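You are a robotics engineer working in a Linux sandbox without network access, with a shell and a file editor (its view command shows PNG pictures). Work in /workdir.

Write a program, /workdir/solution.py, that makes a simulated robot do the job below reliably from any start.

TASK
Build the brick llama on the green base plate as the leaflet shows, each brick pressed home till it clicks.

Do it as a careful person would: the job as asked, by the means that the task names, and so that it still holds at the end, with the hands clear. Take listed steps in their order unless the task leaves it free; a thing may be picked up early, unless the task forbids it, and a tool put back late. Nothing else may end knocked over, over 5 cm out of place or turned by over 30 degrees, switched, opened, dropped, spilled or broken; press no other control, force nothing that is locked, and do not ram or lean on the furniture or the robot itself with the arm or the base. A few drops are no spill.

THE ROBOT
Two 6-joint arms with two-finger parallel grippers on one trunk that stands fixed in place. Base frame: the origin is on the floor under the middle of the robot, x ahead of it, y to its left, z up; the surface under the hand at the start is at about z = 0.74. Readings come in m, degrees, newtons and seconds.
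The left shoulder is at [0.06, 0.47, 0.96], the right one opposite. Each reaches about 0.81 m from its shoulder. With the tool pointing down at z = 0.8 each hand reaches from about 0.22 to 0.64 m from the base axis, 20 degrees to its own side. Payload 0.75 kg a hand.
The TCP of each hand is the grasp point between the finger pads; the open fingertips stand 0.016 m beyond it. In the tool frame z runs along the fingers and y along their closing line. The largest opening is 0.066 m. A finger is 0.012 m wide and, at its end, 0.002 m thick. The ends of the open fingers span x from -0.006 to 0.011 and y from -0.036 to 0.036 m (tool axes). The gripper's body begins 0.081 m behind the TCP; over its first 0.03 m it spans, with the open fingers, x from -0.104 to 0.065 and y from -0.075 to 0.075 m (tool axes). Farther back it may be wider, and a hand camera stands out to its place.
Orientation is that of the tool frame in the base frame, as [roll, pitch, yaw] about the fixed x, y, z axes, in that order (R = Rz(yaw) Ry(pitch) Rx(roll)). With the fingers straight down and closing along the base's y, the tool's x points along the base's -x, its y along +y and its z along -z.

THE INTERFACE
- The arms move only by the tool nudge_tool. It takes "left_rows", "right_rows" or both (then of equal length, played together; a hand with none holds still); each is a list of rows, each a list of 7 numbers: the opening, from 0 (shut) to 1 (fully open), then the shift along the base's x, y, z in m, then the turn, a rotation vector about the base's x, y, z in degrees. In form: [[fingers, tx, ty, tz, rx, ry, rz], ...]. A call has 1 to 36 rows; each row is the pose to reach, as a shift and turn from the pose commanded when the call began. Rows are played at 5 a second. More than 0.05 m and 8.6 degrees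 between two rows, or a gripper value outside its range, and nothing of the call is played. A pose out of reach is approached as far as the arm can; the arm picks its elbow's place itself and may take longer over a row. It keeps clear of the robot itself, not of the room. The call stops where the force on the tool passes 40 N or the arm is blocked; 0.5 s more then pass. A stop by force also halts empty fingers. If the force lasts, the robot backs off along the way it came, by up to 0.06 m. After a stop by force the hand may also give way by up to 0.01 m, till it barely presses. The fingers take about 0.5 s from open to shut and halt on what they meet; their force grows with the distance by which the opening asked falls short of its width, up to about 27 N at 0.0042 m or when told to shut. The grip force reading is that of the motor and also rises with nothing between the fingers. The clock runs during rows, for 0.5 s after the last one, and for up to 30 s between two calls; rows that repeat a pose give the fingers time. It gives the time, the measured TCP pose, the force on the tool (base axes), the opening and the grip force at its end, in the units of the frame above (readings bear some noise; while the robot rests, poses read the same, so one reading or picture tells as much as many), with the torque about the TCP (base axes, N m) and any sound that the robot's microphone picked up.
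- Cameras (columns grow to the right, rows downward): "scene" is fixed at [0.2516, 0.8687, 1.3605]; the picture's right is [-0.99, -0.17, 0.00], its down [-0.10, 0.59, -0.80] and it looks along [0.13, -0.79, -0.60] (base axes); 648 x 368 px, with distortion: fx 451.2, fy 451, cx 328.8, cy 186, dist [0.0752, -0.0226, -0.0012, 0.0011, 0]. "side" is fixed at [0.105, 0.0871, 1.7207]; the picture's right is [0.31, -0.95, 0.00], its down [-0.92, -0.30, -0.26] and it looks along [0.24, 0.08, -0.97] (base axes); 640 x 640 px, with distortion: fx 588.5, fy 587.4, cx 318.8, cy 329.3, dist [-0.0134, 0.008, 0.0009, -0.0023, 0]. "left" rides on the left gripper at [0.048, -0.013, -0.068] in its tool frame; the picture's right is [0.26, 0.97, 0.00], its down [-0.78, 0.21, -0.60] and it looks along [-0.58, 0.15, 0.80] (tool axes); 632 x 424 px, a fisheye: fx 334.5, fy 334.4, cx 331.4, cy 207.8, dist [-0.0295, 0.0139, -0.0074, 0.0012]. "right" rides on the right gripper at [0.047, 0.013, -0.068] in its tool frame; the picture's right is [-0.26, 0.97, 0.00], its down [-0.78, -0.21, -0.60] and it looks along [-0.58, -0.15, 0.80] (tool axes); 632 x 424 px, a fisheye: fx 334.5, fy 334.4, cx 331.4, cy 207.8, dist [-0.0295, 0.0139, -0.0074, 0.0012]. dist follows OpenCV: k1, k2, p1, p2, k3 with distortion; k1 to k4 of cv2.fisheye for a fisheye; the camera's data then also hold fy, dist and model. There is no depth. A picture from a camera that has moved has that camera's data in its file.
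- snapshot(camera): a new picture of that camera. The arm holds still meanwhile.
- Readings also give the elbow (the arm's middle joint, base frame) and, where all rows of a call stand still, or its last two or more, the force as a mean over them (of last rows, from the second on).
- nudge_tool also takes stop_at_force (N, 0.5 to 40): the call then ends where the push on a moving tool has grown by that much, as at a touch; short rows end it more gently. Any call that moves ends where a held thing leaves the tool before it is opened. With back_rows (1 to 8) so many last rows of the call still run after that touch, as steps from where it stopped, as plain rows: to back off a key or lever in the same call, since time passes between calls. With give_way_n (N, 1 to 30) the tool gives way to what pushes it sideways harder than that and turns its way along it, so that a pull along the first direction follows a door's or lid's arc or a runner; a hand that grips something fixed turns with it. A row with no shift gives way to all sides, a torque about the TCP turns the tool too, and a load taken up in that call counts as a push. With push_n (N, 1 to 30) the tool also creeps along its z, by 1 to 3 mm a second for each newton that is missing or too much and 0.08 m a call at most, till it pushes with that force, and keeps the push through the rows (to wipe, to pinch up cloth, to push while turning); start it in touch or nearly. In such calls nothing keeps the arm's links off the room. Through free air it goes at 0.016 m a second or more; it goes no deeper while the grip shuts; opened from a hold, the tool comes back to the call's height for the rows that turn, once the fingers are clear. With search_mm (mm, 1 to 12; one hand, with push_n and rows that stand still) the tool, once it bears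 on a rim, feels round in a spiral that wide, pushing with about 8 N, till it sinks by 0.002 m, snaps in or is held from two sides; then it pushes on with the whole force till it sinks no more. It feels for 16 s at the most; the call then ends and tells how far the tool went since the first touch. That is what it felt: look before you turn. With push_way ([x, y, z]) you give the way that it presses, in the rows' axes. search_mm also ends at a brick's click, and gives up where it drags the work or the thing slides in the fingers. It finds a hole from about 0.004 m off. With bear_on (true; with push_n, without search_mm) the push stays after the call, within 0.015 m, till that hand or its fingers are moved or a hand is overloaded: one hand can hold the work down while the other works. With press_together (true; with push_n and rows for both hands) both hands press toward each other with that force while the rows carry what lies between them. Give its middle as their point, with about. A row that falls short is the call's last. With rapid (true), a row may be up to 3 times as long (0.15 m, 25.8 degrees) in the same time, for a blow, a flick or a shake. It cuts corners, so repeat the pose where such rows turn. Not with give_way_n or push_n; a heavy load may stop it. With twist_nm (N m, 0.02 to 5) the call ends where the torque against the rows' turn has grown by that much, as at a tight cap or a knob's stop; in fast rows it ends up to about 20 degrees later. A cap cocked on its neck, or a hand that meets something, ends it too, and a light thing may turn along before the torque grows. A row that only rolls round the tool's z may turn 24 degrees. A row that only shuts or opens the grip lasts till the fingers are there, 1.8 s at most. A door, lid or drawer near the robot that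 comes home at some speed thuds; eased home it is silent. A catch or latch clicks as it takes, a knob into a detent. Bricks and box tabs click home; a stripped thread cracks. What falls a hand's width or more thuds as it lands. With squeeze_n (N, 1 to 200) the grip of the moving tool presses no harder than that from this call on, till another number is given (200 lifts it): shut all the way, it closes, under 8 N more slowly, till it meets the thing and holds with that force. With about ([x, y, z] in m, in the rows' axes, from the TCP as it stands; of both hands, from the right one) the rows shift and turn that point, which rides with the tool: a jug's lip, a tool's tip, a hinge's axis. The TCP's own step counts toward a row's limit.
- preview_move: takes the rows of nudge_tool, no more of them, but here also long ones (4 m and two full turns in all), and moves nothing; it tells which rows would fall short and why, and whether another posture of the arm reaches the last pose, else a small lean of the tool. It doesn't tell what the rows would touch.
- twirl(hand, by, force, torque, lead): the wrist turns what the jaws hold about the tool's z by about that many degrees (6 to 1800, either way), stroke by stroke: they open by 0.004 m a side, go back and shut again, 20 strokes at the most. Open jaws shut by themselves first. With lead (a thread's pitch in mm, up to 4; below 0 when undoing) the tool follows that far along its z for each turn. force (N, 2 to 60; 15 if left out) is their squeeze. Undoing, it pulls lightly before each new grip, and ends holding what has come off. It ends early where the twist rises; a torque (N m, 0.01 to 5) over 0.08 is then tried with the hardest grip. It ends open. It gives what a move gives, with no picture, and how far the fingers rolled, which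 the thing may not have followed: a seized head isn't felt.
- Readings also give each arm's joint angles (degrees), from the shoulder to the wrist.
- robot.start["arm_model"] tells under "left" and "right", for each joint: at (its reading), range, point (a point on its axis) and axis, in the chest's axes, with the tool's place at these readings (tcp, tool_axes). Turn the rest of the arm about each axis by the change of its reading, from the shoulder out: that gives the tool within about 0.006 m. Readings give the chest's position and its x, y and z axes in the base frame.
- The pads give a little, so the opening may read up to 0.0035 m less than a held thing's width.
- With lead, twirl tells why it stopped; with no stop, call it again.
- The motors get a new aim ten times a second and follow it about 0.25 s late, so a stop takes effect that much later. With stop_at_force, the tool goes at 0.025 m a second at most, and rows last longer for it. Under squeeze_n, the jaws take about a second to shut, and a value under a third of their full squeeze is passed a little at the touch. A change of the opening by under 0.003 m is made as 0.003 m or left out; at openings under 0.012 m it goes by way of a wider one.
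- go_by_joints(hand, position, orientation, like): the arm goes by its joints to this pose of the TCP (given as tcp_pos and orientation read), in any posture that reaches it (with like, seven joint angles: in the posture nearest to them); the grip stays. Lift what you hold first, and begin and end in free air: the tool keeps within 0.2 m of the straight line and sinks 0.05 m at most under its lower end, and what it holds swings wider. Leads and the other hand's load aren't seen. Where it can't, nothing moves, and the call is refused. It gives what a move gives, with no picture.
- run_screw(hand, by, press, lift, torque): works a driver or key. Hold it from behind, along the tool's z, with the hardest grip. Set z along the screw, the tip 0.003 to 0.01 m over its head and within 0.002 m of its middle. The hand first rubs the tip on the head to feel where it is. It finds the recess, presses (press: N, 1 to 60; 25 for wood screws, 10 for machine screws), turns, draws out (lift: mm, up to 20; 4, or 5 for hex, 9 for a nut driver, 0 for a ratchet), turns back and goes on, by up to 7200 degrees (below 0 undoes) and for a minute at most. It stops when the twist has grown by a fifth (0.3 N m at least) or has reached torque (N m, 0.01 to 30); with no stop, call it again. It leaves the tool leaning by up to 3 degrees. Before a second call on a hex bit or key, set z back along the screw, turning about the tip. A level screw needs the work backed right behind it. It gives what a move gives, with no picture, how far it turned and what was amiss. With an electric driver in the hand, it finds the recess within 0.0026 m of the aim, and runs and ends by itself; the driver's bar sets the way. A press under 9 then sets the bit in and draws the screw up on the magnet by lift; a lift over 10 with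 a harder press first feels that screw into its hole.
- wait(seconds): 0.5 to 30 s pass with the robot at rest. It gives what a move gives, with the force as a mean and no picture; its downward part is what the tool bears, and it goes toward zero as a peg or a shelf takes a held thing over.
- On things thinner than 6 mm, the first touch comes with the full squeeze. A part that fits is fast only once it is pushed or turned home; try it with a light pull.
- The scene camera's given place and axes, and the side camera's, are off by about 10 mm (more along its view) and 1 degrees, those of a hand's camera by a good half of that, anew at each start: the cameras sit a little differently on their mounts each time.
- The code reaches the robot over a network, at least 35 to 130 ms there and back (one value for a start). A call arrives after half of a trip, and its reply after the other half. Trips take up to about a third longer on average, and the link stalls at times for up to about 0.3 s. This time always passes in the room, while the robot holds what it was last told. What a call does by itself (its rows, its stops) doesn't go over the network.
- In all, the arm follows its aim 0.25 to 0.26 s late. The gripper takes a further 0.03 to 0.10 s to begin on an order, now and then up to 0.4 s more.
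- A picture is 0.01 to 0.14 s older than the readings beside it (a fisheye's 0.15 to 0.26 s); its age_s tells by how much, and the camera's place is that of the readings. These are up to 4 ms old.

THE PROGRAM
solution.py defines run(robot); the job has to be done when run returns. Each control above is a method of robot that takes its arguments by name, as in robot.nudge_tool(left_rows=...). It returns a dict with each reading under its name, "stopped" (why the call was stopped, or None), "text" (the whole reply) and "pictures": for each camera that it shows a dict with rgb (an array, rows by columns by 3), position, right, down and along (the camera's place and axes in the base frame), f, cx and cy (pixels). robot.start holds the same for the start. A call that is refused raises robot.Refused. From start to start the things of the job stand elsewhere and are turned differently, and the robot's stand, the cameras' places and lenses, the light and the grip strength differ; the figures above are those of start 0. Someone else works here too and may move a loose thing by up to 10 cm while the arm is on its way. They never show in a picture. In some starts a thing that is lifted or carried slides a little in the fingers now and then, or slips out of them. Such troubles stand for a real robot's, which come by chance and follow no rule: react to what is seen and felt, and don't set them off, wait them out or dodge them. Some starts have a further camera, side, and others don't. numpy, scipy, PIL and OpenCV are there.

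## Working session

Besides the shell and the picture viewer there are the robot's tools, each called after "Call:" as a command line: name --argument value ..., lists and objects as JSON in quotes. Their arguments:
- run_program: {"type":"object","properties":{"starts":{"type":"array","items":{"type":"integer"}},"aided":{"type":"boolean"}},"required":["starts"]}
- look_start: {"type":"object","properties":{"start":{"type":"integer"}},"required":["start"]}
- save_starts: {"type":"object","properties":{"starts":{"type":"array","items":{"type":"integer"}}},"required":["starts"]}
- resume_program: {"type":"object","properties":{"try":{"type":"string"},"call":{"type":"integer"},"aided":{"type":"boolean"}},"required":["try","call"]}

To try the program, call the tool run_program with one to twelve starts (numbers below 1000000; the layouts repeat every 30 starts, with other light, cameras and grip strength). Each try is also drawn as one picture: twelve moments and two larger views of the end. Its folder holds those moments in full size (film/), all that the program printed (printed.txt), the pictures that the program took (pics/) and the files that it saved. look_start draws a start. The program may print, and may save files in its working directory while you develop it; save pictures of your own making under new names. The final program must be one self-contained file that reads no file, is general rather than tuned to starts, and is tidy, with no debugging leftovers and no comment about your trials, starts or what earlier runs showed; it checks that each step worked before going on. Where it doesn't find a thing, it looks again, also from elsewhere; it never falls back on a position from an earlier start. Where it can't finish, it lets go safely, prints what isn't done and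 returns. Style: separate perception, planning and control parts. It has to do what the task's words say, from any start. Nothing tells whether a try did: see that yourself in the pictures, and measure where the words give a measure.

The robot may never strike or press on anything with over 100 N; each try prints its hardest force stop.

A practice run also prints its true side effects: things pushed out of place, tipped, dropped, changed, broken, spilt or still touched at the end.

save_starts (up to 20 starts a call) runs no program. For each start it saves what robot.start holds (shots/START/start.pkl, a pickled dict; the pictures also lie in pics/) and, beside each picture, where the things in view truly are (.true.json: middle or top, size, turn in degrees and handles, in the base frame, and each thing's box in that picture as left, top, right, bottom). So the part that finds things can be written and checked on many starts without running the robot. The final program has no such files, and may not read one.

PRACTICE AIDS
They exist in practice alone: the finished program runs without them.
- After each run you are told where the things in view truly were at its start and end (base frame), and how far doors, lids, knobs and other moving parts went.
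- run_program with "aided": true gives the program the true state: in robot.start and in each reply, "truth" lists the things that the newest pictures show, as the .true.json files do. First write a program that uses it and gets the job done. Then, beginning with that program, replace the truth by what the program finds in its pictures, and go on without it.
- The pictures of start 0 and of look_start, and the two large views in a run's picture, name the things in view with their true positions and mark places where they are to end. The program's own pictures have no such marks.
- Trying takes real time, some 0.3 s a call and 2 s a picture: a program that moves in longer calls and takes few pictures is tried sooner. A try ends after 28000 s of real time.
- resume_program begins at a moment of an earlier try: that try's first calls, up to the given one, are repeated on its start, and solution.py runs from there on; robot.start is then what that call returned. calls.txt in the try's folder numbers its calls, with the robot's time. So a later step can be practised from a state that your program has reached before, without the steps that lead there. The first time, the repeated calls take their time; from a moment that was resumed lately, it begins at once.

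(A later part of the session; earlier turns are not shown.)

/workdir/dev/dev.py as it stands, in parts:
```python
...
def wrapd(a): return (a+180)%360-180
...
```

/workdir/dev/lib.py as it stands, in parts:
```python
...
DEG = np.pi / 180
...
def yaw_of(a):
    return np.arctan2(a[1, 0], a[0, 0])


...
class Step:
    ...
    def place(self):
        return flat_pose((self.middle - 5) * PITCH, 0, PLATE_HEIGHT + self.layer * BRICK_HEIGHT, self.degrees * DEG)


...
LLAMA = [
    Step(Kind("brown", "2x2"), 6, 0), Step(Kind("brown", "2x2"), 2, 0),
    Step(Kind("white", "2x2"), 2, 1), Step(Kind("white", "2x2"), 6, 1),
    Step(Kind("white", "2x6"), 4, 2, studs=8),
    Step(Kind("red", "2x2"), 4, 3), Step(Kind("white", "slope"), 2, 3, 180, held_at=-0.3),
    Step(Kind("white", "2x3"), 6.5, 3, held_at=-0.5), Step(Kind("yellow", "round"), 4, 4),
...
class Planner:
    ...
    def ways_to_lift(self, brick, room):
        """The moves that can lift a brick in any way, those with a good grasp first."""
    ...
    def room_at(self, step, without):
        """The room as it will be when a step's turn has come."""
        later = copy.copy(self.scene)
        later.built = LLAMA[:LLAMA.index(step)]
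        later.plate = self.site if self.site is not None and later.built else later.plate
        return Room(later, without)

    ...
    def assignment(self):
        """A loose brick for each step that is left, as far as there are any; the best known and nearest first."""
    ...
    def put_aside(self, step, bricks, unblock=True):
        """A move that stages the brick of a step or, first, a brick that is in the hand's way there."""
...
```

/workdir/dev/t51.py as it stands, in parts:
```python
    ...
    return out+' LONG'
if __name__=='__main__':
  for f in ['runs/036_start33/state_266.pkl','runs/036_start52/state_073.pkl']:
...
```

Call:
run_program --starts '[70,72,74,75,77,78]'

```text
start 70: the program ran to its end; ended at 888 s after 390 calls; force stops 0; side effects: none; picture: runs/039_start70/film.png
truly, at the start (base frame, m): green base plate middle [0.428, 0.106, 0.751], turned 56.0 degrees; brown two-by-two brick middle [0.429, -0.026, 0.758], turned 92.0 degrees; brown two-by-two brick middle [0.339, -0.131, 0.758], turned 40.0 degrees; white two-by-two brick middle [0.562, -0.059, 0.758], turned -144.0 degrees; white two-by-two brick middle [0.619, -0.023, 0.758], turned -132.0 degrees; white two-by-six brick middle [0.358, 0.36, 0.757], turned -88.0 degrees; white two-by-two sloped brick middle [0.595, 0.202, 0.758], turned -81.0 degrees; red two-by-two brick middle [0.58, 0.147, 0.758], turned 132.0 degrees; white two-by-three brick middle [0.449, -0.125, 0.758], turned 125.0 degrees; yellow round brick middle [0.567, -0.138, 0.758], turned 140.0 degrees; pink two-by-two brick middle [0.48, 0.263, 0.758], turned -4.0 degrees; white two-by-two brick middle [0.37, 0.238, 0.758], turned -91.0 degrees; beige two-by-three brick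 middle [0.559, 0.075, 0.758], turned 143.0 degrees; white two-by-two sloped brick middle [0.622, 0.31, 0.758], turned -116.0 degrees; brown one-by-two brick middle [0.327, 0.2, 0.758], turned 110.0 degrees; folded teal t-shirt middle [0.505, -0.29, 0.771], turned -89.0 degrees
truly, at the end (base frame, m): green base plate middle [0.427, 0.107, 0.751], turned 56.0 degrees; brown two-by-two brick middle [0.436, 0.12, 0.764], turned 146.0 degrees; brown two-by-two brick middle [0.4, 0.067, 0.764], turned 146.0 degrees; white two-by-two brick middle [0.436, 0.12, 0.783], turned 146.0 degrees; white two-by-two brick middle [0.445, 0.134, 0.86], turned -124.0 degrees; white two-by-six brick middle [0.418, 0.094, 0.803], turned -124.0 degrees; white two-by-two sloped brick middle [0.453, 0.148, 0.899], turned 56.0 degrees; red two-by-two brick middle [0.418, 0.094, 0.822], turned 146.0 degrees; white two-by-three brick middle [0.44, 0.127, 0.822], turned -124.0 degrees; yellow round brick middle [0.418, 0.094, 0.841], turned 146.0 degrees; pink two-by-two brick middle [0.445, 0.134, 0.841], turned -34.0 degrees; white two-by-two brick middle [0.4, 0.067, 0.783], turned -124.0 degrees; beige two-by-three brick middle [0.449, 0.141, 0.879], turned -124.0 degrees; white two-by-two sloped brick middle [0.4, 0.067, 0.822], turned -124.0 degrees; brown one-by-two brick middle [0.44, 0.128, 0.899], turned 146.0 degrees; folded teal t-shirt middle [0.505, -0.29, 0.771], turned -89.0 degrees
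moves 21 pics 96 pops 0 looks 3 real 1117
Mishap: the brown 2x2 cannot be brought to its seat as it is held.
DONE 14

start 72: the program ran to its end; ended at 812 s after 348 calls; force stops 0; side effects: none; picture: runs/039_start72/film.png
truly, at the start (base frame, m): green base plate middle [0.486, 0.106, 0.751], turned -117.0 degrees; brown two-by-two brick middle [0.288, 0.005, 0.758], turned -142.0 degrees; brown two-by-two brick middle [0.419, -0.047, 0.758], turned 118.0 degrees; white two-by-two brick middle [0.371, 0.065, 0.758], turned 70.0 degrees; white two-by-two brick middle [0.355, 0.006, 0.758], turned -83.0 degrees; white two-by-six brick middle [0.501, 0.284, 0.758], turned 43.0 degrees; white two-by-two sloped brick middle [0.314, 0.21, 0.758], turned -14.0 degrees; red two-by-two brick middle [0.587, 0.192, 0.758], turned -69.0 degrees; white two-by-three brick middle [0.547, -0.112, 0.758], turned -137.0 degrees; yellow round brick middle [0.282, -0.137, 0.756], turned -175.0 degrees; pink two-by-two brick middle [0.33, 0.366, 0.758], turned -120.0 degrees; white two-by-two brick middle [0.349, 0.272, 0.758], turned 99.0 degrees; beige two-by-three brick middle [0.591, 0.108, 0.758], turned 64.0 degrees; white two-by-two sloped brick middle [0.281, 0.088, 0.758], turned 25.0 degrees; brown one-by-two brick middle [0.411, 0.314, 0.758], turned -139.0 degrees; tennis ball middle [0.427, 0.478, 0.778], turned 73.0 degrees
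truly, at the end (base frame, m): green base plate middle [0.489, 0.104, 0.751], turned -117.0 degrees; brown two-by-two brick middle [0.496, 0.118, 0.764], turned -117.0 degrees; brown two-by-two brick middle [0.467, 0.061, 0.764], turned 153.0 degrees; white two-by-two brick middle [0.496, 0.118, 0.783], turned 63.0 degrees; white two-by-two brick middle [0.503, 0.133, 0.86], turned -27.0 degrees; white two-by-six brick middle [0.482, 0.09, 0.803], turned -117.0 degrees; white two-by-two sloped brick middle [0.467, 0.061, 0.822], turned -117.0 degrees; red two-by-two brick middle [0.482, 0.09, 0.822], turned -27.0 degrees; white two-by-three brick middle [0.5, 0.125, 0.822], turned -117.0 degrees; yellow round brick middle [0.481, 0.09, 0.841], turned -117.0 degrees; pink two-by-two brick middle [0.503, 0.133, 0.841], turned -117.0 degrees; white two-by-two brick middle [0.467, 0.061, 0.783], turned 153.0 degrees; beige two-by-three brick middle [0.591, 0.108, 0.758], turned 64.0 degrees; white two-by-two sloped brick middle [0.281, 0.088, 0.758], turned 25.0 degrees; brown one-by-two brick middle [0.411, 0.314, 0.758], turned -139.0 degrees; folded teal t-shirt middle [0.405, -0.29, 0.771], turned -89.0 degrees
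moves 14 pics 100 pops 0 looks 31 real 1047
Mishap: the fingers do not get round the brick.
The run was aborted 11

start 74: the program ran to its end; ended at 877 s after 383 calls; force stops 0; side effects: none; picture: runs/039_start74/film.png
truly, at the start (base frame, m): green base plate middle [0.439, 0.006, 0.751], turned -88.0 degrees; brown two-by-two brick middle [0.307, 0.017, 0.758], turned -95.0 degrees; brown two-by-two brick middle [0.289, -0.13, 0.758], turned 138.0 degrees; white two-by-two brick middle [0.36, 0.058, 0.758], turned 21.0 degrees; white two-by-two brick middle [0.348, -0.187, 0.758], turned 171.0 degrees; white two-by-six brick middle [0.355, 0.258, 0.757], turned 76.0 degrees; white two-by-two sloped brick middle [0.586, -0.066, 0.758], turned -117.0 degrees; red two-by-two brick middle [0.276, 0.206, 0.758], turned 160.0 degrees; white two-by-three brick middle [0.51, -0.124, 0.758], turned -101.0 degrees; yellow round brick middle [0.576, 0.104, 0.758], turned 18.0 degrees; pink two-by-two brick middle [0.478, 0.216, 0.758], turned 66.0 degrees; white two-by-two brick middle [0.539, 0.008, 0.758], turned 114.0 degrees; beige two-by-three brick middle [0.361, -0.038, 0.758], turned 167.0 degrees; white two-by-two sloped brick middle [0.415, 0.114, 0.758], turned -88.0 degrees; brown one-by-two brick middle [0.449, 0.161, 0.758], turned -95.0 degrees; folded teal t-shirt middle [0.455, -0.39, 0.771], turned -89.0 degrees
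truly, at the end (base frame, m): green base plate middle [0.438, 0.007, 0.751], turned -88.0 degrees; brown two-by-two brick middle [0.436, 0.055, 0.764], turned -88.0 degrees; brown two-by-two brick middle [0.438, -0.009, 0.764], turned -178.0 degrees; white two-by-two brick middle [0.436, 0.055, 0.783], turned 2.0 degrees; white two-by-two brick middle [0.438, -0.009, 0.783], turned -178.0 degrees; white two-by-six brick middle [0.437, 0.023, 0.803], turned 92.0 degrees; white two-by-two sloped brick middle [0.439, -0.041, 0.899], turned -88.0 degrees; red two-by-two brick middle [0.437, 0.023, 0.822], turned -88.0 degrees; white two-by-three brick middle [0.438, -0.017, 0.822], turned -88.0 degrees; yellow round brick middle [0.437, 0.023, 0.841], turned 2.0 degrees; pink two-by-two brick middle [0.438, -0.025, 0.841], turned -88.0 degrees; white two-by-two brick middle [0.438, -0.025, 0.86], turned -178.0 degrees; beige two-by-three brick middle [0.438, -0.033, 0.879], turned -89.0 degrees; white two-by-two sloped brick middle [0.436, 0.055, 0.822], turned 92.0 degrees; brown one-by-two brick middle [0.438, -0.017, 0.899], turned -178.0 degrees; folded teal t-shirt middle [0.455, -0.39, 0.771], turned -89.0 degrees
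truly, parts that move: linen box right latch turns from 0 (shut) to 120 (open) degrees: 118 at the start, 118 to 118 on the way, 118 at the end
moves 17 pics 99 pops 0 looks 5 real 1240
DONE 14

start 75: the program ran to its end; ended at 808 s after 362 calls; force stops 0; side effects: none; picture: runs/039_start75/film.png
truly, at the start (base frame, m): green base plate middle [0.506, 0.158, 0.751], turned -19.0 degrees; brown two-by-two brick middle [0.448, -0.051, 0.758], turned 105.0 degrees; brown two-by-two brick middle [0.386, 0.011, 0.758], turned -123.0 degrees; white two-by-two brick middle [0.499, 0.025, 0.758], turned 95.0 degrees; white two-by-two brick middle [0.343, 0.253, 0.758], turned 63.0 degrees; white two-by-six brick middle [0.558, 0.311, 0.758], turned 147.0 degrees; white two-by-two sloped brick middle [0.568, 0.04, 0.758], turned 40.0 degrees; red two-by-two brick middle [0.277, 0.177, 0.758], turned -58.0 degrees; white two-by-three brick middle [0.549, -0.065, 0.758], turned -58.0 degrees; yellow round brick middle [0.317, 0.075, 0.758], turned -2.0 degrees; pink two-by-two brick middle [0.443, 0.327, 0.758], turned 133.0 degrees; white two-by-two brick middle [0.372, 0.104, 0.758], turned 69.0 degrees; beige two-by-three brick middle [0.327, -0.086, 0.758], turned 158.0 degrees; white two-by-two sloped brick middle [0.511, 0.408, 0.756], turned -31.0 degrees; brown one-by-two brick middle [0.275, 0.312, 0.758], turned -102.0 degrees; folded teal t-shirt middle [0.455, -0.24, 0.771], turned -89.0 degrees
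truly, at the end (base frame, m): green base plate middle [0.504, 0.159, 0.751], turned -18.0 degrees; brown two-by-two brick middle [0.55, 0.145, 0.764], turned 162.0 degrees; brown two-by-two brick middle [0.489, 0.164, 0.764], turned -18.0 degrees; white two-by-two brick middle [0.473, 0.169, 0.86], turned 162.0 degrees; white two-by-two brick middle [0.55, 0.145, 0.783], turned 72.0 degrees; white two-by-six brick middle [0.519, 0.154, 0.803], turned 162.0 degrees; white two-by-two sloped brick middle [0.458, 0.174, 0.898], turned 162.0 degrees; red two-by-two brick middle [0.519, 0.154, 0.822], turned -18.0 degrees; white two-by-three brick middle [0.481, 0.167, 0.822], turned -18.0 degrees; yellow round brick middle [0.519, 0.154, 0.841], turned 72.0 degrees; pink two-by-two brick middle [0.473, 0.169, 0.841], turned 162.0 degrees; white two-by-two brick middle [0.489, 0.164, 0.783], turned 72.0 degrees; beige two-by-three brick middle [0.465, 0.171, 0.879], turned -18.0 degrees; white two-by-two sloped brick middle [0.55, 0.144, 0.822], turned -18.0 degrees; brown one-by-two brick middle [0.48, 0.166, 0.899], turned -108.0 degrees; tennis ball middle [0.441, 0.514, 0.778], turned 89.0 degrees
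moves 18 pics 92 pops 0 looks 2 real 1084
Mishap: the brown 2x2 cannot be brought to its seat as it is held.
DONE 14

start 77: the program ran to its end; ended at 957 s after 405 calls; force stops 0; side effects: none; picture: runs/039_start77/film.png
truly, at the start (base frame, m): green base plate middle [0.577, 0.052, 0.751], turned 26.0 degrees; brown two-by-two brick middle [0.335, 0.201, 0.758], turned 165.0 degrees; brown two-by-two brick middle [0.497, -0.132, 0.758], turned 67.0 degrees; white two-by-two brick middle [0.555, -0.115, 0.758], turned -152.0 degrees; white two-by-two brick middle [0.426, 0.028, 0.758], turned -74.0 degrees; white two-by-six brick middle [0.611, 0.172, 0.758], turned 24.0 degrees; white two-by-two sloped brick middle [0.407, 0.142, 0.758], turned -127.0 degrees; red two-by-two brick middle [0.515, 0.214, 0.758], turned -24.0 degrees; white two-by-three brick middle [0.631, -0.141, 0.758], turned 118.0 degrees; yellow round brick middle [0.485, -0.046, 0.758], turned 74.0 degrees; pink two-by-two brick middle [0.431, -0.058, 0.758], turned 153.0 degrees; white two-by-two brick middle [0.348, 0.006, 0.758], turned -74.0 degrees; beige two-by-three brick middle [0.371, -0.115, 0.758], turned -154.0 degrees; white two-by-two sloped brick middle [0.356, 0.312, 0.758], turned 22.0 degrees; brown one-by-two brick middle [0.456, 0.086, 0.758], turned 72.0 degrees; tennis ball middle [0.468, 0.423, 0.778], turned 87.0 degrees
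truly, at the end (base frame, m): green base plate middle [0.399, 0.111, 0.751], turned -119.0 degrees; brown two-by-two brick middle [0.407, 0.125, 0.764], turned 151.0 degrees; brown two-by-two brick middle [0.376, 0.07, 0.764], turned 61.0 degrees; white two-by-two brick middle [0.415, 0.139, 0.86], turned -119.0 degrees; white two-by-two brick middle [0.407, 0.125, 0.783], turned -29.0 degrees; white two-by-six brick middle [0.392, 0.098, 0.803], turned 61.0 degrees; white two-by-two sloped brick middle [0.423, 0.153, 0.899], turned 61.0 degrees; red two-by-two brick middle [0.392, 0.098, 0.822], turned -29.0 degrees; white two-by-three brick middle [0.411, 0.132, 0.822], turned -119.0 degrees; yellow round brick middle [0.392, 0.098, 0.841], turned -29.0 degrees; pink two-by-two brick middle [0.415, 0.139, 0.841], turned -29.0 degrees; white two-by-two brick middle [0.376, 0.07, 0.783], turned -29.0 degrees; beige two-by-three brick middle [0.419, 0.146, 0.879], turned -119.0 degrees; white two-by-two sloped brick middle [0.376, 0.07, 0.822], turned -119.0 degrees; brown one-by-two brick middle [0.411, 0.132, 0.899], turned 151.0 degrees; tennis ball middle [0.468, 0.423, 0.778], turned 87.0 degrees
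moves 23 pics 99 pops 0 looks 3 real 1265
Mishap: the yellow round is not in the fingers.
DONE 14

start 78: the program ran to its end; ended at 899 s after 383 calls; force stops 0; side effects: none; picture: runs/039_start78/film.png
truly, at the start (base frame, m): green base plate middle [0.558, 0.091, 0.751], turned -179.0 degrees; brown two-by-two brick middle [0.316, 0.067, 0.758], turned 73.0 degrees; brown two-by-two brick middle [0.376, -0.189, 0.758], turned -102.0 degrees; white two-by-two brick middle [0.491, -0.193, 0.758], turned 70.0 degrees; white two-by-two brick middle [0.31, -0.052, 0.758], turned 43.0 degrees; white two-by-six brick middle [0.582, 0.019, 0.758], turned -6.0 degrees; white two-by-two sloped brick middle [0.327, 0.01, 0.758], turned 48.0 degrees; red two-by-two brick middle [0.483, 0.201, 0.758], turned 34.0 degrees; white two-by-three brick middle [0.576, -0.106, 0.758], turned -137.0 degrees; yellow round brick middle [0.385, 0.106, 0.758], turned 107.0 degrees; pink two-by-two brick middle [0.581, 0.238, 0.758], turned -69.0 degrees; white two-by-two brick middle [0.329, 0.14, 0.758], turned 54.0 degrees; beige two-by-three brick middle [0.501, -0.003, 0.758], turned -97.0 degrees; white two-by-two sloped brick middle [0.421, 0.189, 0.758], turned 61.0 degrees; brown one-by-two brick middle [0.577, 0.181, 0.758], turned 100.0 degrees; tennis ball middle [0.497, 0.353, 0.778], turned 108.0 degrees
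truly, at the end (base frame, m): green base plate middle [0.442, 0.088, 0.751], turned 60.0 degrees; brown two-by-two brick middle [0.45, 0.102, 0.764], turned 150.0 degrees; brown two-by-two brick middle [0.418, 0.047, 0.764], turned -120.0 degrees; white two-by-two brick middle [0.457, 0.116, 0.86], turned 60.0 degrees; white two-by-two brick middle [0.45, 0.102, 0.783], turned 60.0 degrees; white two-by-six brick middle [0.434, 0.075, 0.803], turned -120.0 degrees; white two-by-two sloped brick middle [0.465, 0.13, 0.899], turned 60.0 degrees; red two-by-two brick middle [0.433, 0.075, 0.822], turned 60.0 degrees; white two-by-three brick middle [0.454, 0.109, 0.822], turned -120.0 degrees; yellow round brick middle [0.433, 0.075, 0.841], turned 150.0 degrees; pink two-by-two brick middle [0.458, 0.116, 0.841], turned -30.0 degrees; white two-by-two brick middle [0.418, 0.047, 0.783], turned 60.0 degrees; beige two-by-three brick middle [0.461, 0.123, 0.879], turned -120.0 degrees; white two-by-two sloped brick middle [0.417, 0.047, 0.822], turned -120.0 degrees; brown one-by-two brick middle [0.453, 0.11, 0.899], turned -30.0 degrees; folded teal t-shirt middle [0.455, -0.39, 0.771], turned -89.0 degrees
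truly, parts that move: linen box right latch turns from 0 (shut) to 120 (open) degrees: 118 at the start, 118 to 118 on the way, 118 at the end
moves 22 pics 94 pops 0 looks 2 real 1230
DONE 14
```

```bash
cd /workdir; cut -c1-150 runs/039_start72/notes.txt | tail -75 | grep -v "look #" | tail -40; for s in 70 75 77; do echo == $s; grep -B7 -A5 Mishap runs/039_start$s/notes.txt | cut -c1-140; done
```

```text
    press 18 [-2.6  1.9 13.6] gap 0.0304
  #42 -0.2 -0.1 -0.0 -0.4 0.1 -0.0 q55 pl 
c178 t412 r579 right white 2x3 stage lean 16 skew 0 [ 544. -110.] -> [290. -45.] head -90
c189 t445 r606 left white 2x3 step 7 lean 0 skew 0 [290. -45.] -> [494. 133.] head 64
    held #46 q0.74 moved -1.5 0.2 -3.1 0.1 3.9 0.2
  #47 2.1 -1.1 9.2 -0.5 -0.1 0.0 q67 pl 
  #48 -0.1 -0.0 3.4 0.2 0.3 0.1 q66 pl 
    t483 press ['heard: click']
    press 18 [ 2.  -1.6 14.1] gap 0.0304
  #49 0.1 0.1 0.1 0.4 -0.0 0.1 q67 pl 
c208 t489 r653 right yellow round stage lean 0 skew 0 [ 283. -132.] -> [290. -60.] head 0
c219 t518 r678 left yellow round step 8 lean 8 skew 0 [290. -60.] -> [480.  93.] head -26
  #54 -1.4 1.0 6.8 0.4 -0.3 0.1 q61 pl 
  #55 -0.2 0.4 3.8 0.0 0.1 0.1 q60 pl 
    t552 press ['heard: click']
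    press 18 [-0.8 -0.7 12.6] gap 0.03
  #56 -0.0 0.4 -0.0 0.3 0.1 0.1 q59 pl 
c238 t558 r724 left pink 2x2 step 9 lean 0 skew 0 [324. 369.] -> [500. 138.] head -26
    held #58 q0.63 moved 0.1 0.1 -3.1 -0.1 0.1 0.1
  #59 -0.2 -1.0 9.8 -0.2 -0.2 -0.0 q60 pl 
  #60 -0.7 0.7 4.5 0.7 0.4 -0.1 q59 pl 
  #61 0.8 -0.0 4.7 -0.7 -0.1 -0.3 q60 pl 
    press 18 [ 6.6 -4.2 20.9] gap 0.0304
  #62 0.8 -0.1 4.1 -0.3 0.8 -0.1 q63 pl 
  #63 -0.2 0.4 3.3 1.1 0.4 -0.2 q61 pl 
    t598 press ['heard: click']
    press 18 [ 6.9 -3.5 19.4] gap 0.0304
  #64 -0.1 -0.0 0.2 -0.2 0.2 -0.1 q64 pl 
c263 t605 r788 left white 2x2 step 10 lean 0 skew 0 [354.   9.] -> [501. 137.] head -27
  #67 0.6 -0.3 8.3 -0.1 -0.0 0.0 q64 pl 
  #68 0.7 0.7 4.5 -0.0 0.1 -0.2 q60 pl 
  #69 -0.1 0.0 3.4 -0.0 -0.1 -0.1 q62 pl 
    t636 press ['heard: click']
    press 18 [ 4.6 -1.6 17.2] gap 0.0304
  #70 -0.0 0.1 0.3 0.1 -0.2 -0.0 q60 pl 
sweep c283 missing [] True
sweep c304 missing [] True
sweep c326 missing [] True
sweep c348 missing [] True
The run was aborted 11
== 70
  #4 -0.2 -0.0 3.2 0.0 0.3 -0.2 q65 pl 
    t157 press ['heard: click']
    press 18 [ 1.2 -2.9 11.5] gap 0.0305
  #5 -0.1 -0.0 0.0 -0.0 0.3 -0.1 q65 pl 
c50 t163 r239 right brown 2x2 stage lean 0 skew 0 [ 345. -127.] -> [350. -15.] head 0
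c61 t193 r278 left brown 2x2 step 1 lean 0 skew 0 [350. -15.] -> [404.  74.] head -33
  #10 0.4 -0.5 9.4 -0.3 0.3 0.1 q71 pl 
Mishap: the brown 2x2 cannot be brought to its seat as it is held.
    held #11 q0.68 moved 0.2 -0.1 -2.7 0.9 -0.3 0.0
c78 t237 r323 left brown 2x2 step 1 lean 0 skew 0 [350. -15.] -> [404.  73.] head -33
  #14 0.0 0.1 10.1 -0.3 -0.3 0.3 q69 pl 
  #15 -0.2 -0.0 3.1 0.1 0.0 -0.1 q69 pl 
    t264 press ['heard: click']
== 75
cal [ 0.1  -0.35  1.08  0.05 -0.81  1.92]   0.61   0.77   0.65  -0.13   0.07  -0.01
cal [-0.62 -0.28  0.76  2.09  0.1   1.97]   0.46   0.68   0.57  -0.21  -0.17  -0.14
misfit 1.00 leaflet 0.660 missing [] n 14 plate (array([501.38, 159.99, 745.75]), np.float64(161.29991397105405))
c32 t103 r281 left brown 2x2 step 0 lean 0 skew 0 [380.  10.] -> [486. 165.] head -19
  #3 1.5 0.5 9.8 0.4 0.0 -0.3 q63 pl 
Mishap: the brown 2x2 cannot be brought to its seat as it is held.
c48 t169 r329 left brown 2x2 step 0 lean 0 skew 0 [500. 255.] -> [486. 165.] head -19
  #7 -0.0 0.8 8.3 -0.1 0.2 -0.1 q69 pl 
  #8 0.0 0.3 3.0 0.3 -0.1 -0.1 q65 pl 
    t196 press ['heard: click']
    press 18 [ 2.5 -2.8 15.2] gap 0.0304
== 77
  #50 0.1 -0.2 3.3 0.3 -0.2 -0.2 q63 pl 
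    press 18 [-0.6  0.9 12.8] gap 0.0304
  #51 0.1 -0.0 0.3 0.5 -0.4 -0.1 q66 pl 
    t528 press ['heard: click']
    press 23 [ 1.2 -1.3 21.8] gap 0.0304
  #52 0.3 0.0 -0.1 0.5 -0.5 -0.2 q65 pl 
c222 t534 r717 right yellow round stage lean 16 skew 0 [489. -45.] -> [350. -15.] head 60
Mishap: the yellow round is not in the fingers.
sweep c230 missing ['yellow round'] True
  look #54 [490. -45.] missing ['yellow round'] True
c232 t561 r745 left yellow round stage lean 35 skew 0 [532.   2.] -> [530. 165.] head -90
c243 t596 r779 left yellow round step 8 lean 0 skew 0 [530. 165.] -> [392. 102.] head -29
  #59 0.2 -0.5 10.6 -0.2 0.0 0.1 q60 pl 
```

```bash
cd /workdir && sed -n 222,231p runs/039_start77/calls.txt | cut -c1-220; grep -B4 -A4 Mishap runs/039_start72/notes.txt | cut -c1-140; grep "^c[0-9]" runs/039_start72/notes.txt | cut -c1-120 | head -9; cat > dev/t54.py <<'EOF'
from dev import *
import glob
def load(run,n):
    b=pickle.load(open('/workdir/runs/%s/state_%03d.pkl'%(run,n),'rb'));b.scene.built=LLAMA[:len(b.scene.built)];return b
if __name__=='__main__':
  for f in sorted(glob.glob('/workdir/runs/039_start72/state_*.pkl'))[:-3]:
    b=load('039_start72',int(f[-7:-4]));p=b.planner;sc=b.scene;br=p.assignment();step=LLAMA[11];t=br[step]
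    used=[br[e] for e in br if LLAMA.index(e)<=11]
    w=list(islice(p.ways_to_lift(t,p.room_at(step,used)),3))
    print(f[-7:-4],len(sc.built),(t.middle*1e3).round(),(sc.plate[:2,3]*1e3).round(),[(m.side[0],round(m.grasp.lean/DEG),round(m.grasp.skew/DEG),round(m.grasp.width*1e3),round(wrapd(yaw_of(m.place@m.grasp.tool)/DEG+180))) for m in w], p.put_aside(step,br) is not None)
EOF
cd dev; python3 t54.py
```

```text
222 533.8 s nudge_tool
223 539.1 s nudge_tool
224 544.4 s nudge_tool
225 544.5 s snapshot
226 548.5 s nudge_tool
227 551.4 s nudge_tool
228 553.2 s nudge_tool
229 554.4 s nudge_tool
230 556.4 s nudge_tool
231 560.9 s nudge_tool
    t295 press ['heard: click']
    press 29 [-2.6  1.3 20.1] gap 0.0304
  #26 0.1 0.3 0.1 0.1 -0.0 -0.1 q75 pl 
c124 t301 r459 left beige 2x3 stage lean -40 skew 20 [588. 113.] -> [530. 270.] head 140
Mishap: the fingers do not get round the brick.
sweep c132 missing ['beige 2x3'] True
  look #28 [588. 113.] missing ['beige 2x3'] True
c134 t330 r485 left red 2x2 step 5 lean 8 skew 0 [584. 197.] -> [477.  97.] head -26
  #31 -1.6 -0.4 10.6 -0.3 -0.4 0.4 q68 pl 
c32 t102 r274 left brown 2x2 step 0 lean 0 skew 0 [287.   7.] -> [491. 124.] head -26
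c50 t166 r323 left brown 2x2 step 1 lean 16 skew 0 [420. -44.] -> [462.  68.] head -26
c70 t201 r362 left white 2x2 step 2 lean 8 skew 0 [347. 274.] -> [461.  68.] head -26
c88 t234 r397 left white 2x2 step 3 lean 0 skew 0 [369.  68.] -> [490. 126.] head -26
c106 t264 r426 left white 2x6 step 4 lean 0 skew 0 [497. 287.] -> [476.  97.] head -116
c124 t301 r459 left beige 2x3 stage lean -40 skew 20 [588. 113.] -> [530. 270.] head 140
c134 t330 r485 left red 2x2 step 5 lean 8 skew 0 [584. 197.] -> [477.  97.] head -26
c156 t373 r531 left white slope step 6 lean 0 skew 0 [310. 212.] -> [460.  68.] head -116
c178 t412 r579 right white 2x3 stage lean 16 skew 0 [ 544. -110.] -> [290. -45.] head -90
032 0 [588. 113. 756.] [483. 109.] [('l', -40, 20, 41, 85)] True
050 1 [588. 113. 756.] [483. 111.] [('l', -40, 20, 41, 85)] True
070 2 [588. 113. 756.] [482. 111.] [('l', -40, 20, 41, 85)] True
088 3 [588. 113. 756.] [483. 111.] [('l', -40, 20, 41, 85)] True
106 4 [588. 113. 756.] [483. 111.] [('l', -40, 20, 41, 85)] True
124 5 [588. 113. 756.] [483. 111.] [] TrueTraceback (most recent call last):
  File "/workdir/dev/t54.py", line 7, in <module>
    b=load('039_start72',int(f[-7:-4]));p=b.planner;sc=b.scene;br=p.assignment();step=LLAMA[11];t=br[step]
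                                                                                                  ~~^^^^^^
KeyError: Step(kind=Kind(colour='beige', form='2x3'), middle=7.5, layer=6, degrees=0, held_at=-0.5, studs=4, slant=8)
```

```bash
cd /workdir && cat dev/show.py | head -40; cat > dev/t55.py <<'EOF'
from t54 import *
def lands(run,n0,n1):
    L=pickle.load(open('/workdir/runs/%s/log.pkl'%run,'rb'));n=0
    for e in L:
        if e['kind']=='pic': n=e['n']; 
        if n0<=n<n1:
            if e['kind']=='pic': print('pic',n,(e['tool'][:3,3]*1e3).round(1))
            else: print('  ',e['side'],len(e['aims']),(e['tool'][:3,3]*1e3).round(1),'F',e['F'],'gap',e['gap'],e.get('land',''),[l for l in e['text'].split('\n') if 'reach' in l or 'stopped' in l or 'heard' in l])
if __name__=='__main__': lands(sys.argv[1],int(sys.argv[2]),int(sys.argv[3]))
EOF
cd dev; python3 t55.py 039_start72 27 28;  python3 t55.py 039_start77 53 54; python3 show.py 039_start72 27,28 "cols=2,scale=.9"; cp ../v/a.png ../v/b.png;  python3 show.py 039_start77 53,54 "cols=2,scale=.9"
```

```text
from dev import *
def show(run,ns,cols=3,crop=(140,60,560,424),k=2,scale=0.6,over=True):
    L=pickle.load(open('/workdir/runs/%s/log.pkl'%run,'rb'));P={e['n']:e for e in L if e['kind']=='pic'};ims=[]
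    for n in ns:
        e=P[n];p=unpack(e);img=canvas(p,k);plate,nb,load,loose=P.get(n+1,e)['state']
        if over and plate is not None: draw(p,model_outline(LLAMA[:nb]),plate,img,k,(0,255,0))
        if over and load: draw(p,load[0].shape.outline,e['tool']@load[1],img,k,(0,0,255))
        x0,y0,x1,y1=crop;img=img[y0*k:y1*k,x0*k:x1*k].copy();cv2.putText(img,str(n),(5,30),0,1,(0,255,255),2);ims.append(img)
    tile(ims,cols,scale=scale)
if __name__=='__main__':
    a=sys.argv;show(a[1],[int(x) for x in a[2].split(',')],**eval('dict(%s)'%(a[3] if len(a)>3 else '')))
pic 27 [594.4 170.7 812.8]
   left 13 [596.2 131.8 765.9] F [4.9, -2.2, -0.5] gap 0.0475 (False, array([ 2.02, -0.92, -1.27])) []
   left 12 [595.3 131.9 769.6] F [1.9, -0.7, 1.5] gap 0.0475 (False, array([ 1.13, -0.75,  2.42])) []
   left 11 [596.6 132.3 771. ] F [0.8, -0.5, 2.7] gap 0.0475 (False, array([ 2.43, -0.36,  3.81])) []
   left 3 [595.5 132.5 767.9] F [4.6, -1.9, 1.3] gap 0.0535  []
   left 7 [595.8 133.4 806.9] F [11.4, -4.8, -3.1] gap 0.0535  []
   left 26 [527.2 105.7 873.2] F [0.7, -0.3, 1.7] gap 0.066  []
pic 53 [485.4 -61.  827.2]
   right 12 [491.4 -45.5 773.6] F [-7.0, -6.7, 1.6] gap 0.0381 (False, array([ 2.61, -0.07,  0.82])) []
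   right 11 [490.8 -45.4 774. ] F [-0.1, -1.5, 1.7] gap 0.0381 (False, array([1.91, 0.12, 1.22])) []
   right 5 [489.9 -44.9 773.8] F [-3.8, -3.3, 0.9] gap 0.0  []
   right 3 [489.3 -44.2 773.3] F [-1.4, -0.6, 1.1] gap 0.0059  []
   right 7 [488.4 -43.2 813.5] F [1.6, 2.0, -3.5] gap 0.0059  []
   right 19 [448.4 -37.8 880.6] F [0.8, -0.1, -3.2] gap 0.0658  []
```

View /workdir/v/b.png

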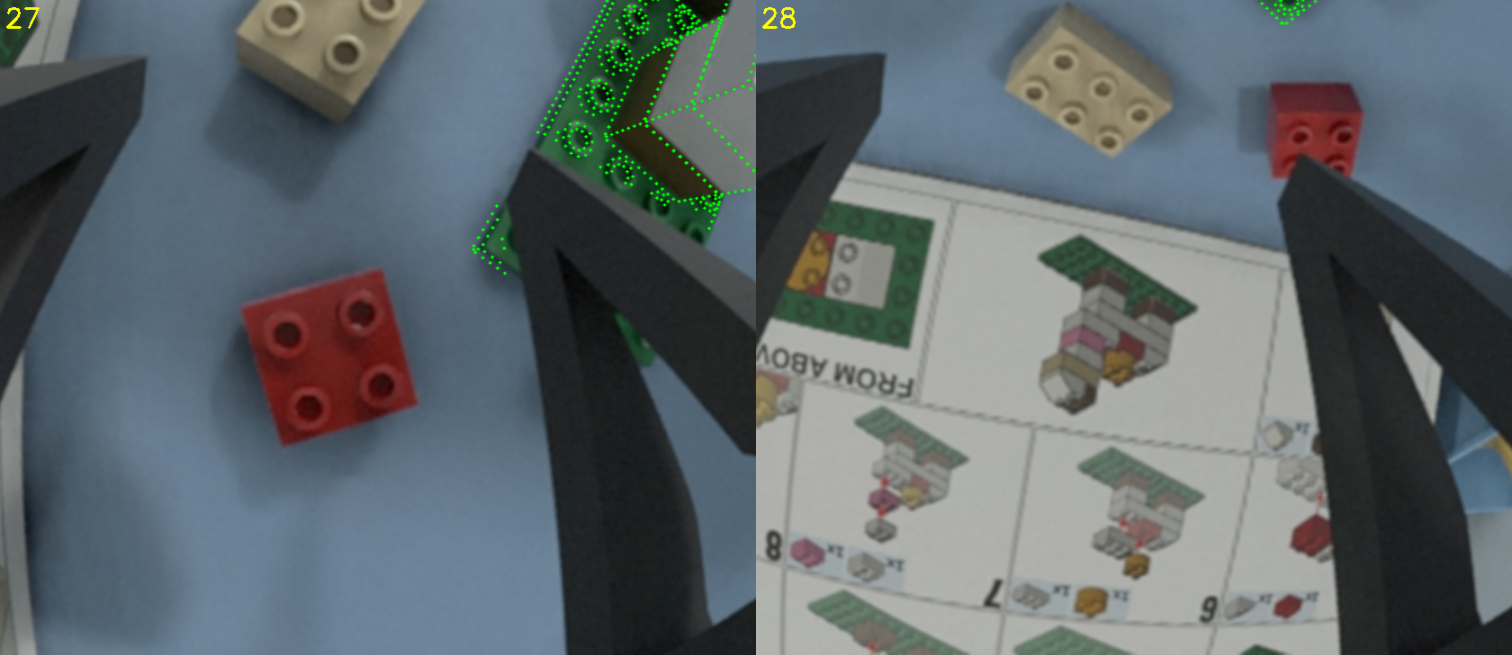

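View /workdir/v/a.png

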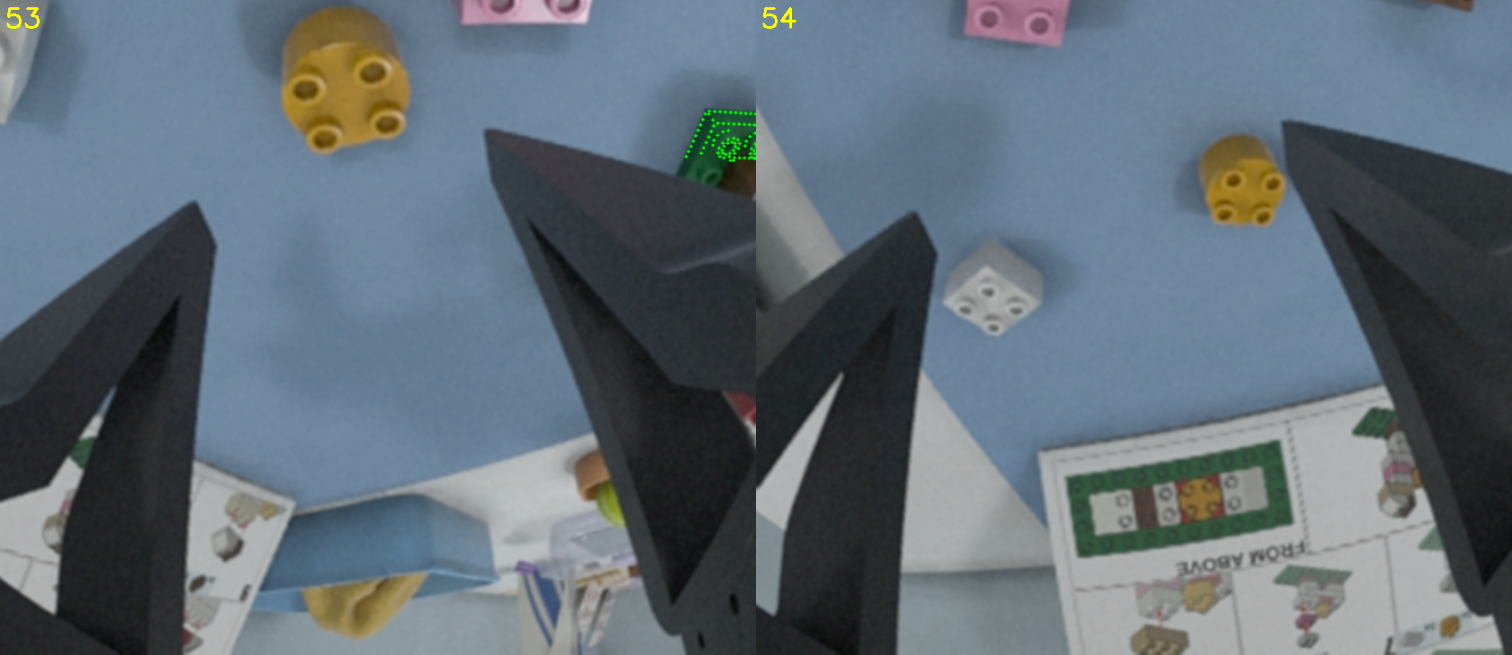

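```bash
cd /workdir && for d in runs/03[349]_start*; do echo "$d $(grep -c 'held #' $d/notes.txt): $(grep 'held #' $d/notes.txt | awk '{m=0; for(i=8;i<=10;i++) if($i>3||$i<-3) m=1; for(i=5;i<=7;i++) if($i>3.6||$i<-3.6) m=1; if(m) printf "[%s %s %s %s | %s %s %s] ",$2,$5,$6,$7,$8,$9,$10}')"; done | cut -c6-330
```

```text
033_start32 0: 
033_start38 11: [#87 -11.5 0.3 -8.2 | -0.3 14.4 0.1] [#94 2.3 0.3 6.3 | -0.8 2.0 1.4] [#97 1.5 0.0 0.5 | -0.2 -3.7 0.1] 
033_start41 4: [#51 6.3 0.2 -9.1 | -0.0 -7.4 -0.3] [#53 -1.4 0.1 -3.9 | -0.0 5.1 0.3] [#67 -0.5 -0.8 -5.1 | 0.8 -0.2 -0.1] 
033_start46 2: 
034_start39 3: 
034_start53 0: 
034_start54 0: 
034_start57 1: 
039_start70 3: [#90 0.4 -0.1 -4.6 | 0.4 0.9 0.0] 
039_start72 2: [#46 -1.5 0.2 -3.1 | 0.1 3.9 0.2] 
039_start74 3: 
039_start75 3: [#35 0.1 0.1 -3.8 | 0.1 -0.1 0.1] [#85 0.2 0.5 -2.2 | -0.0 3.5 -0.4] 
039_start77 1: 
039_start78 1: 
```

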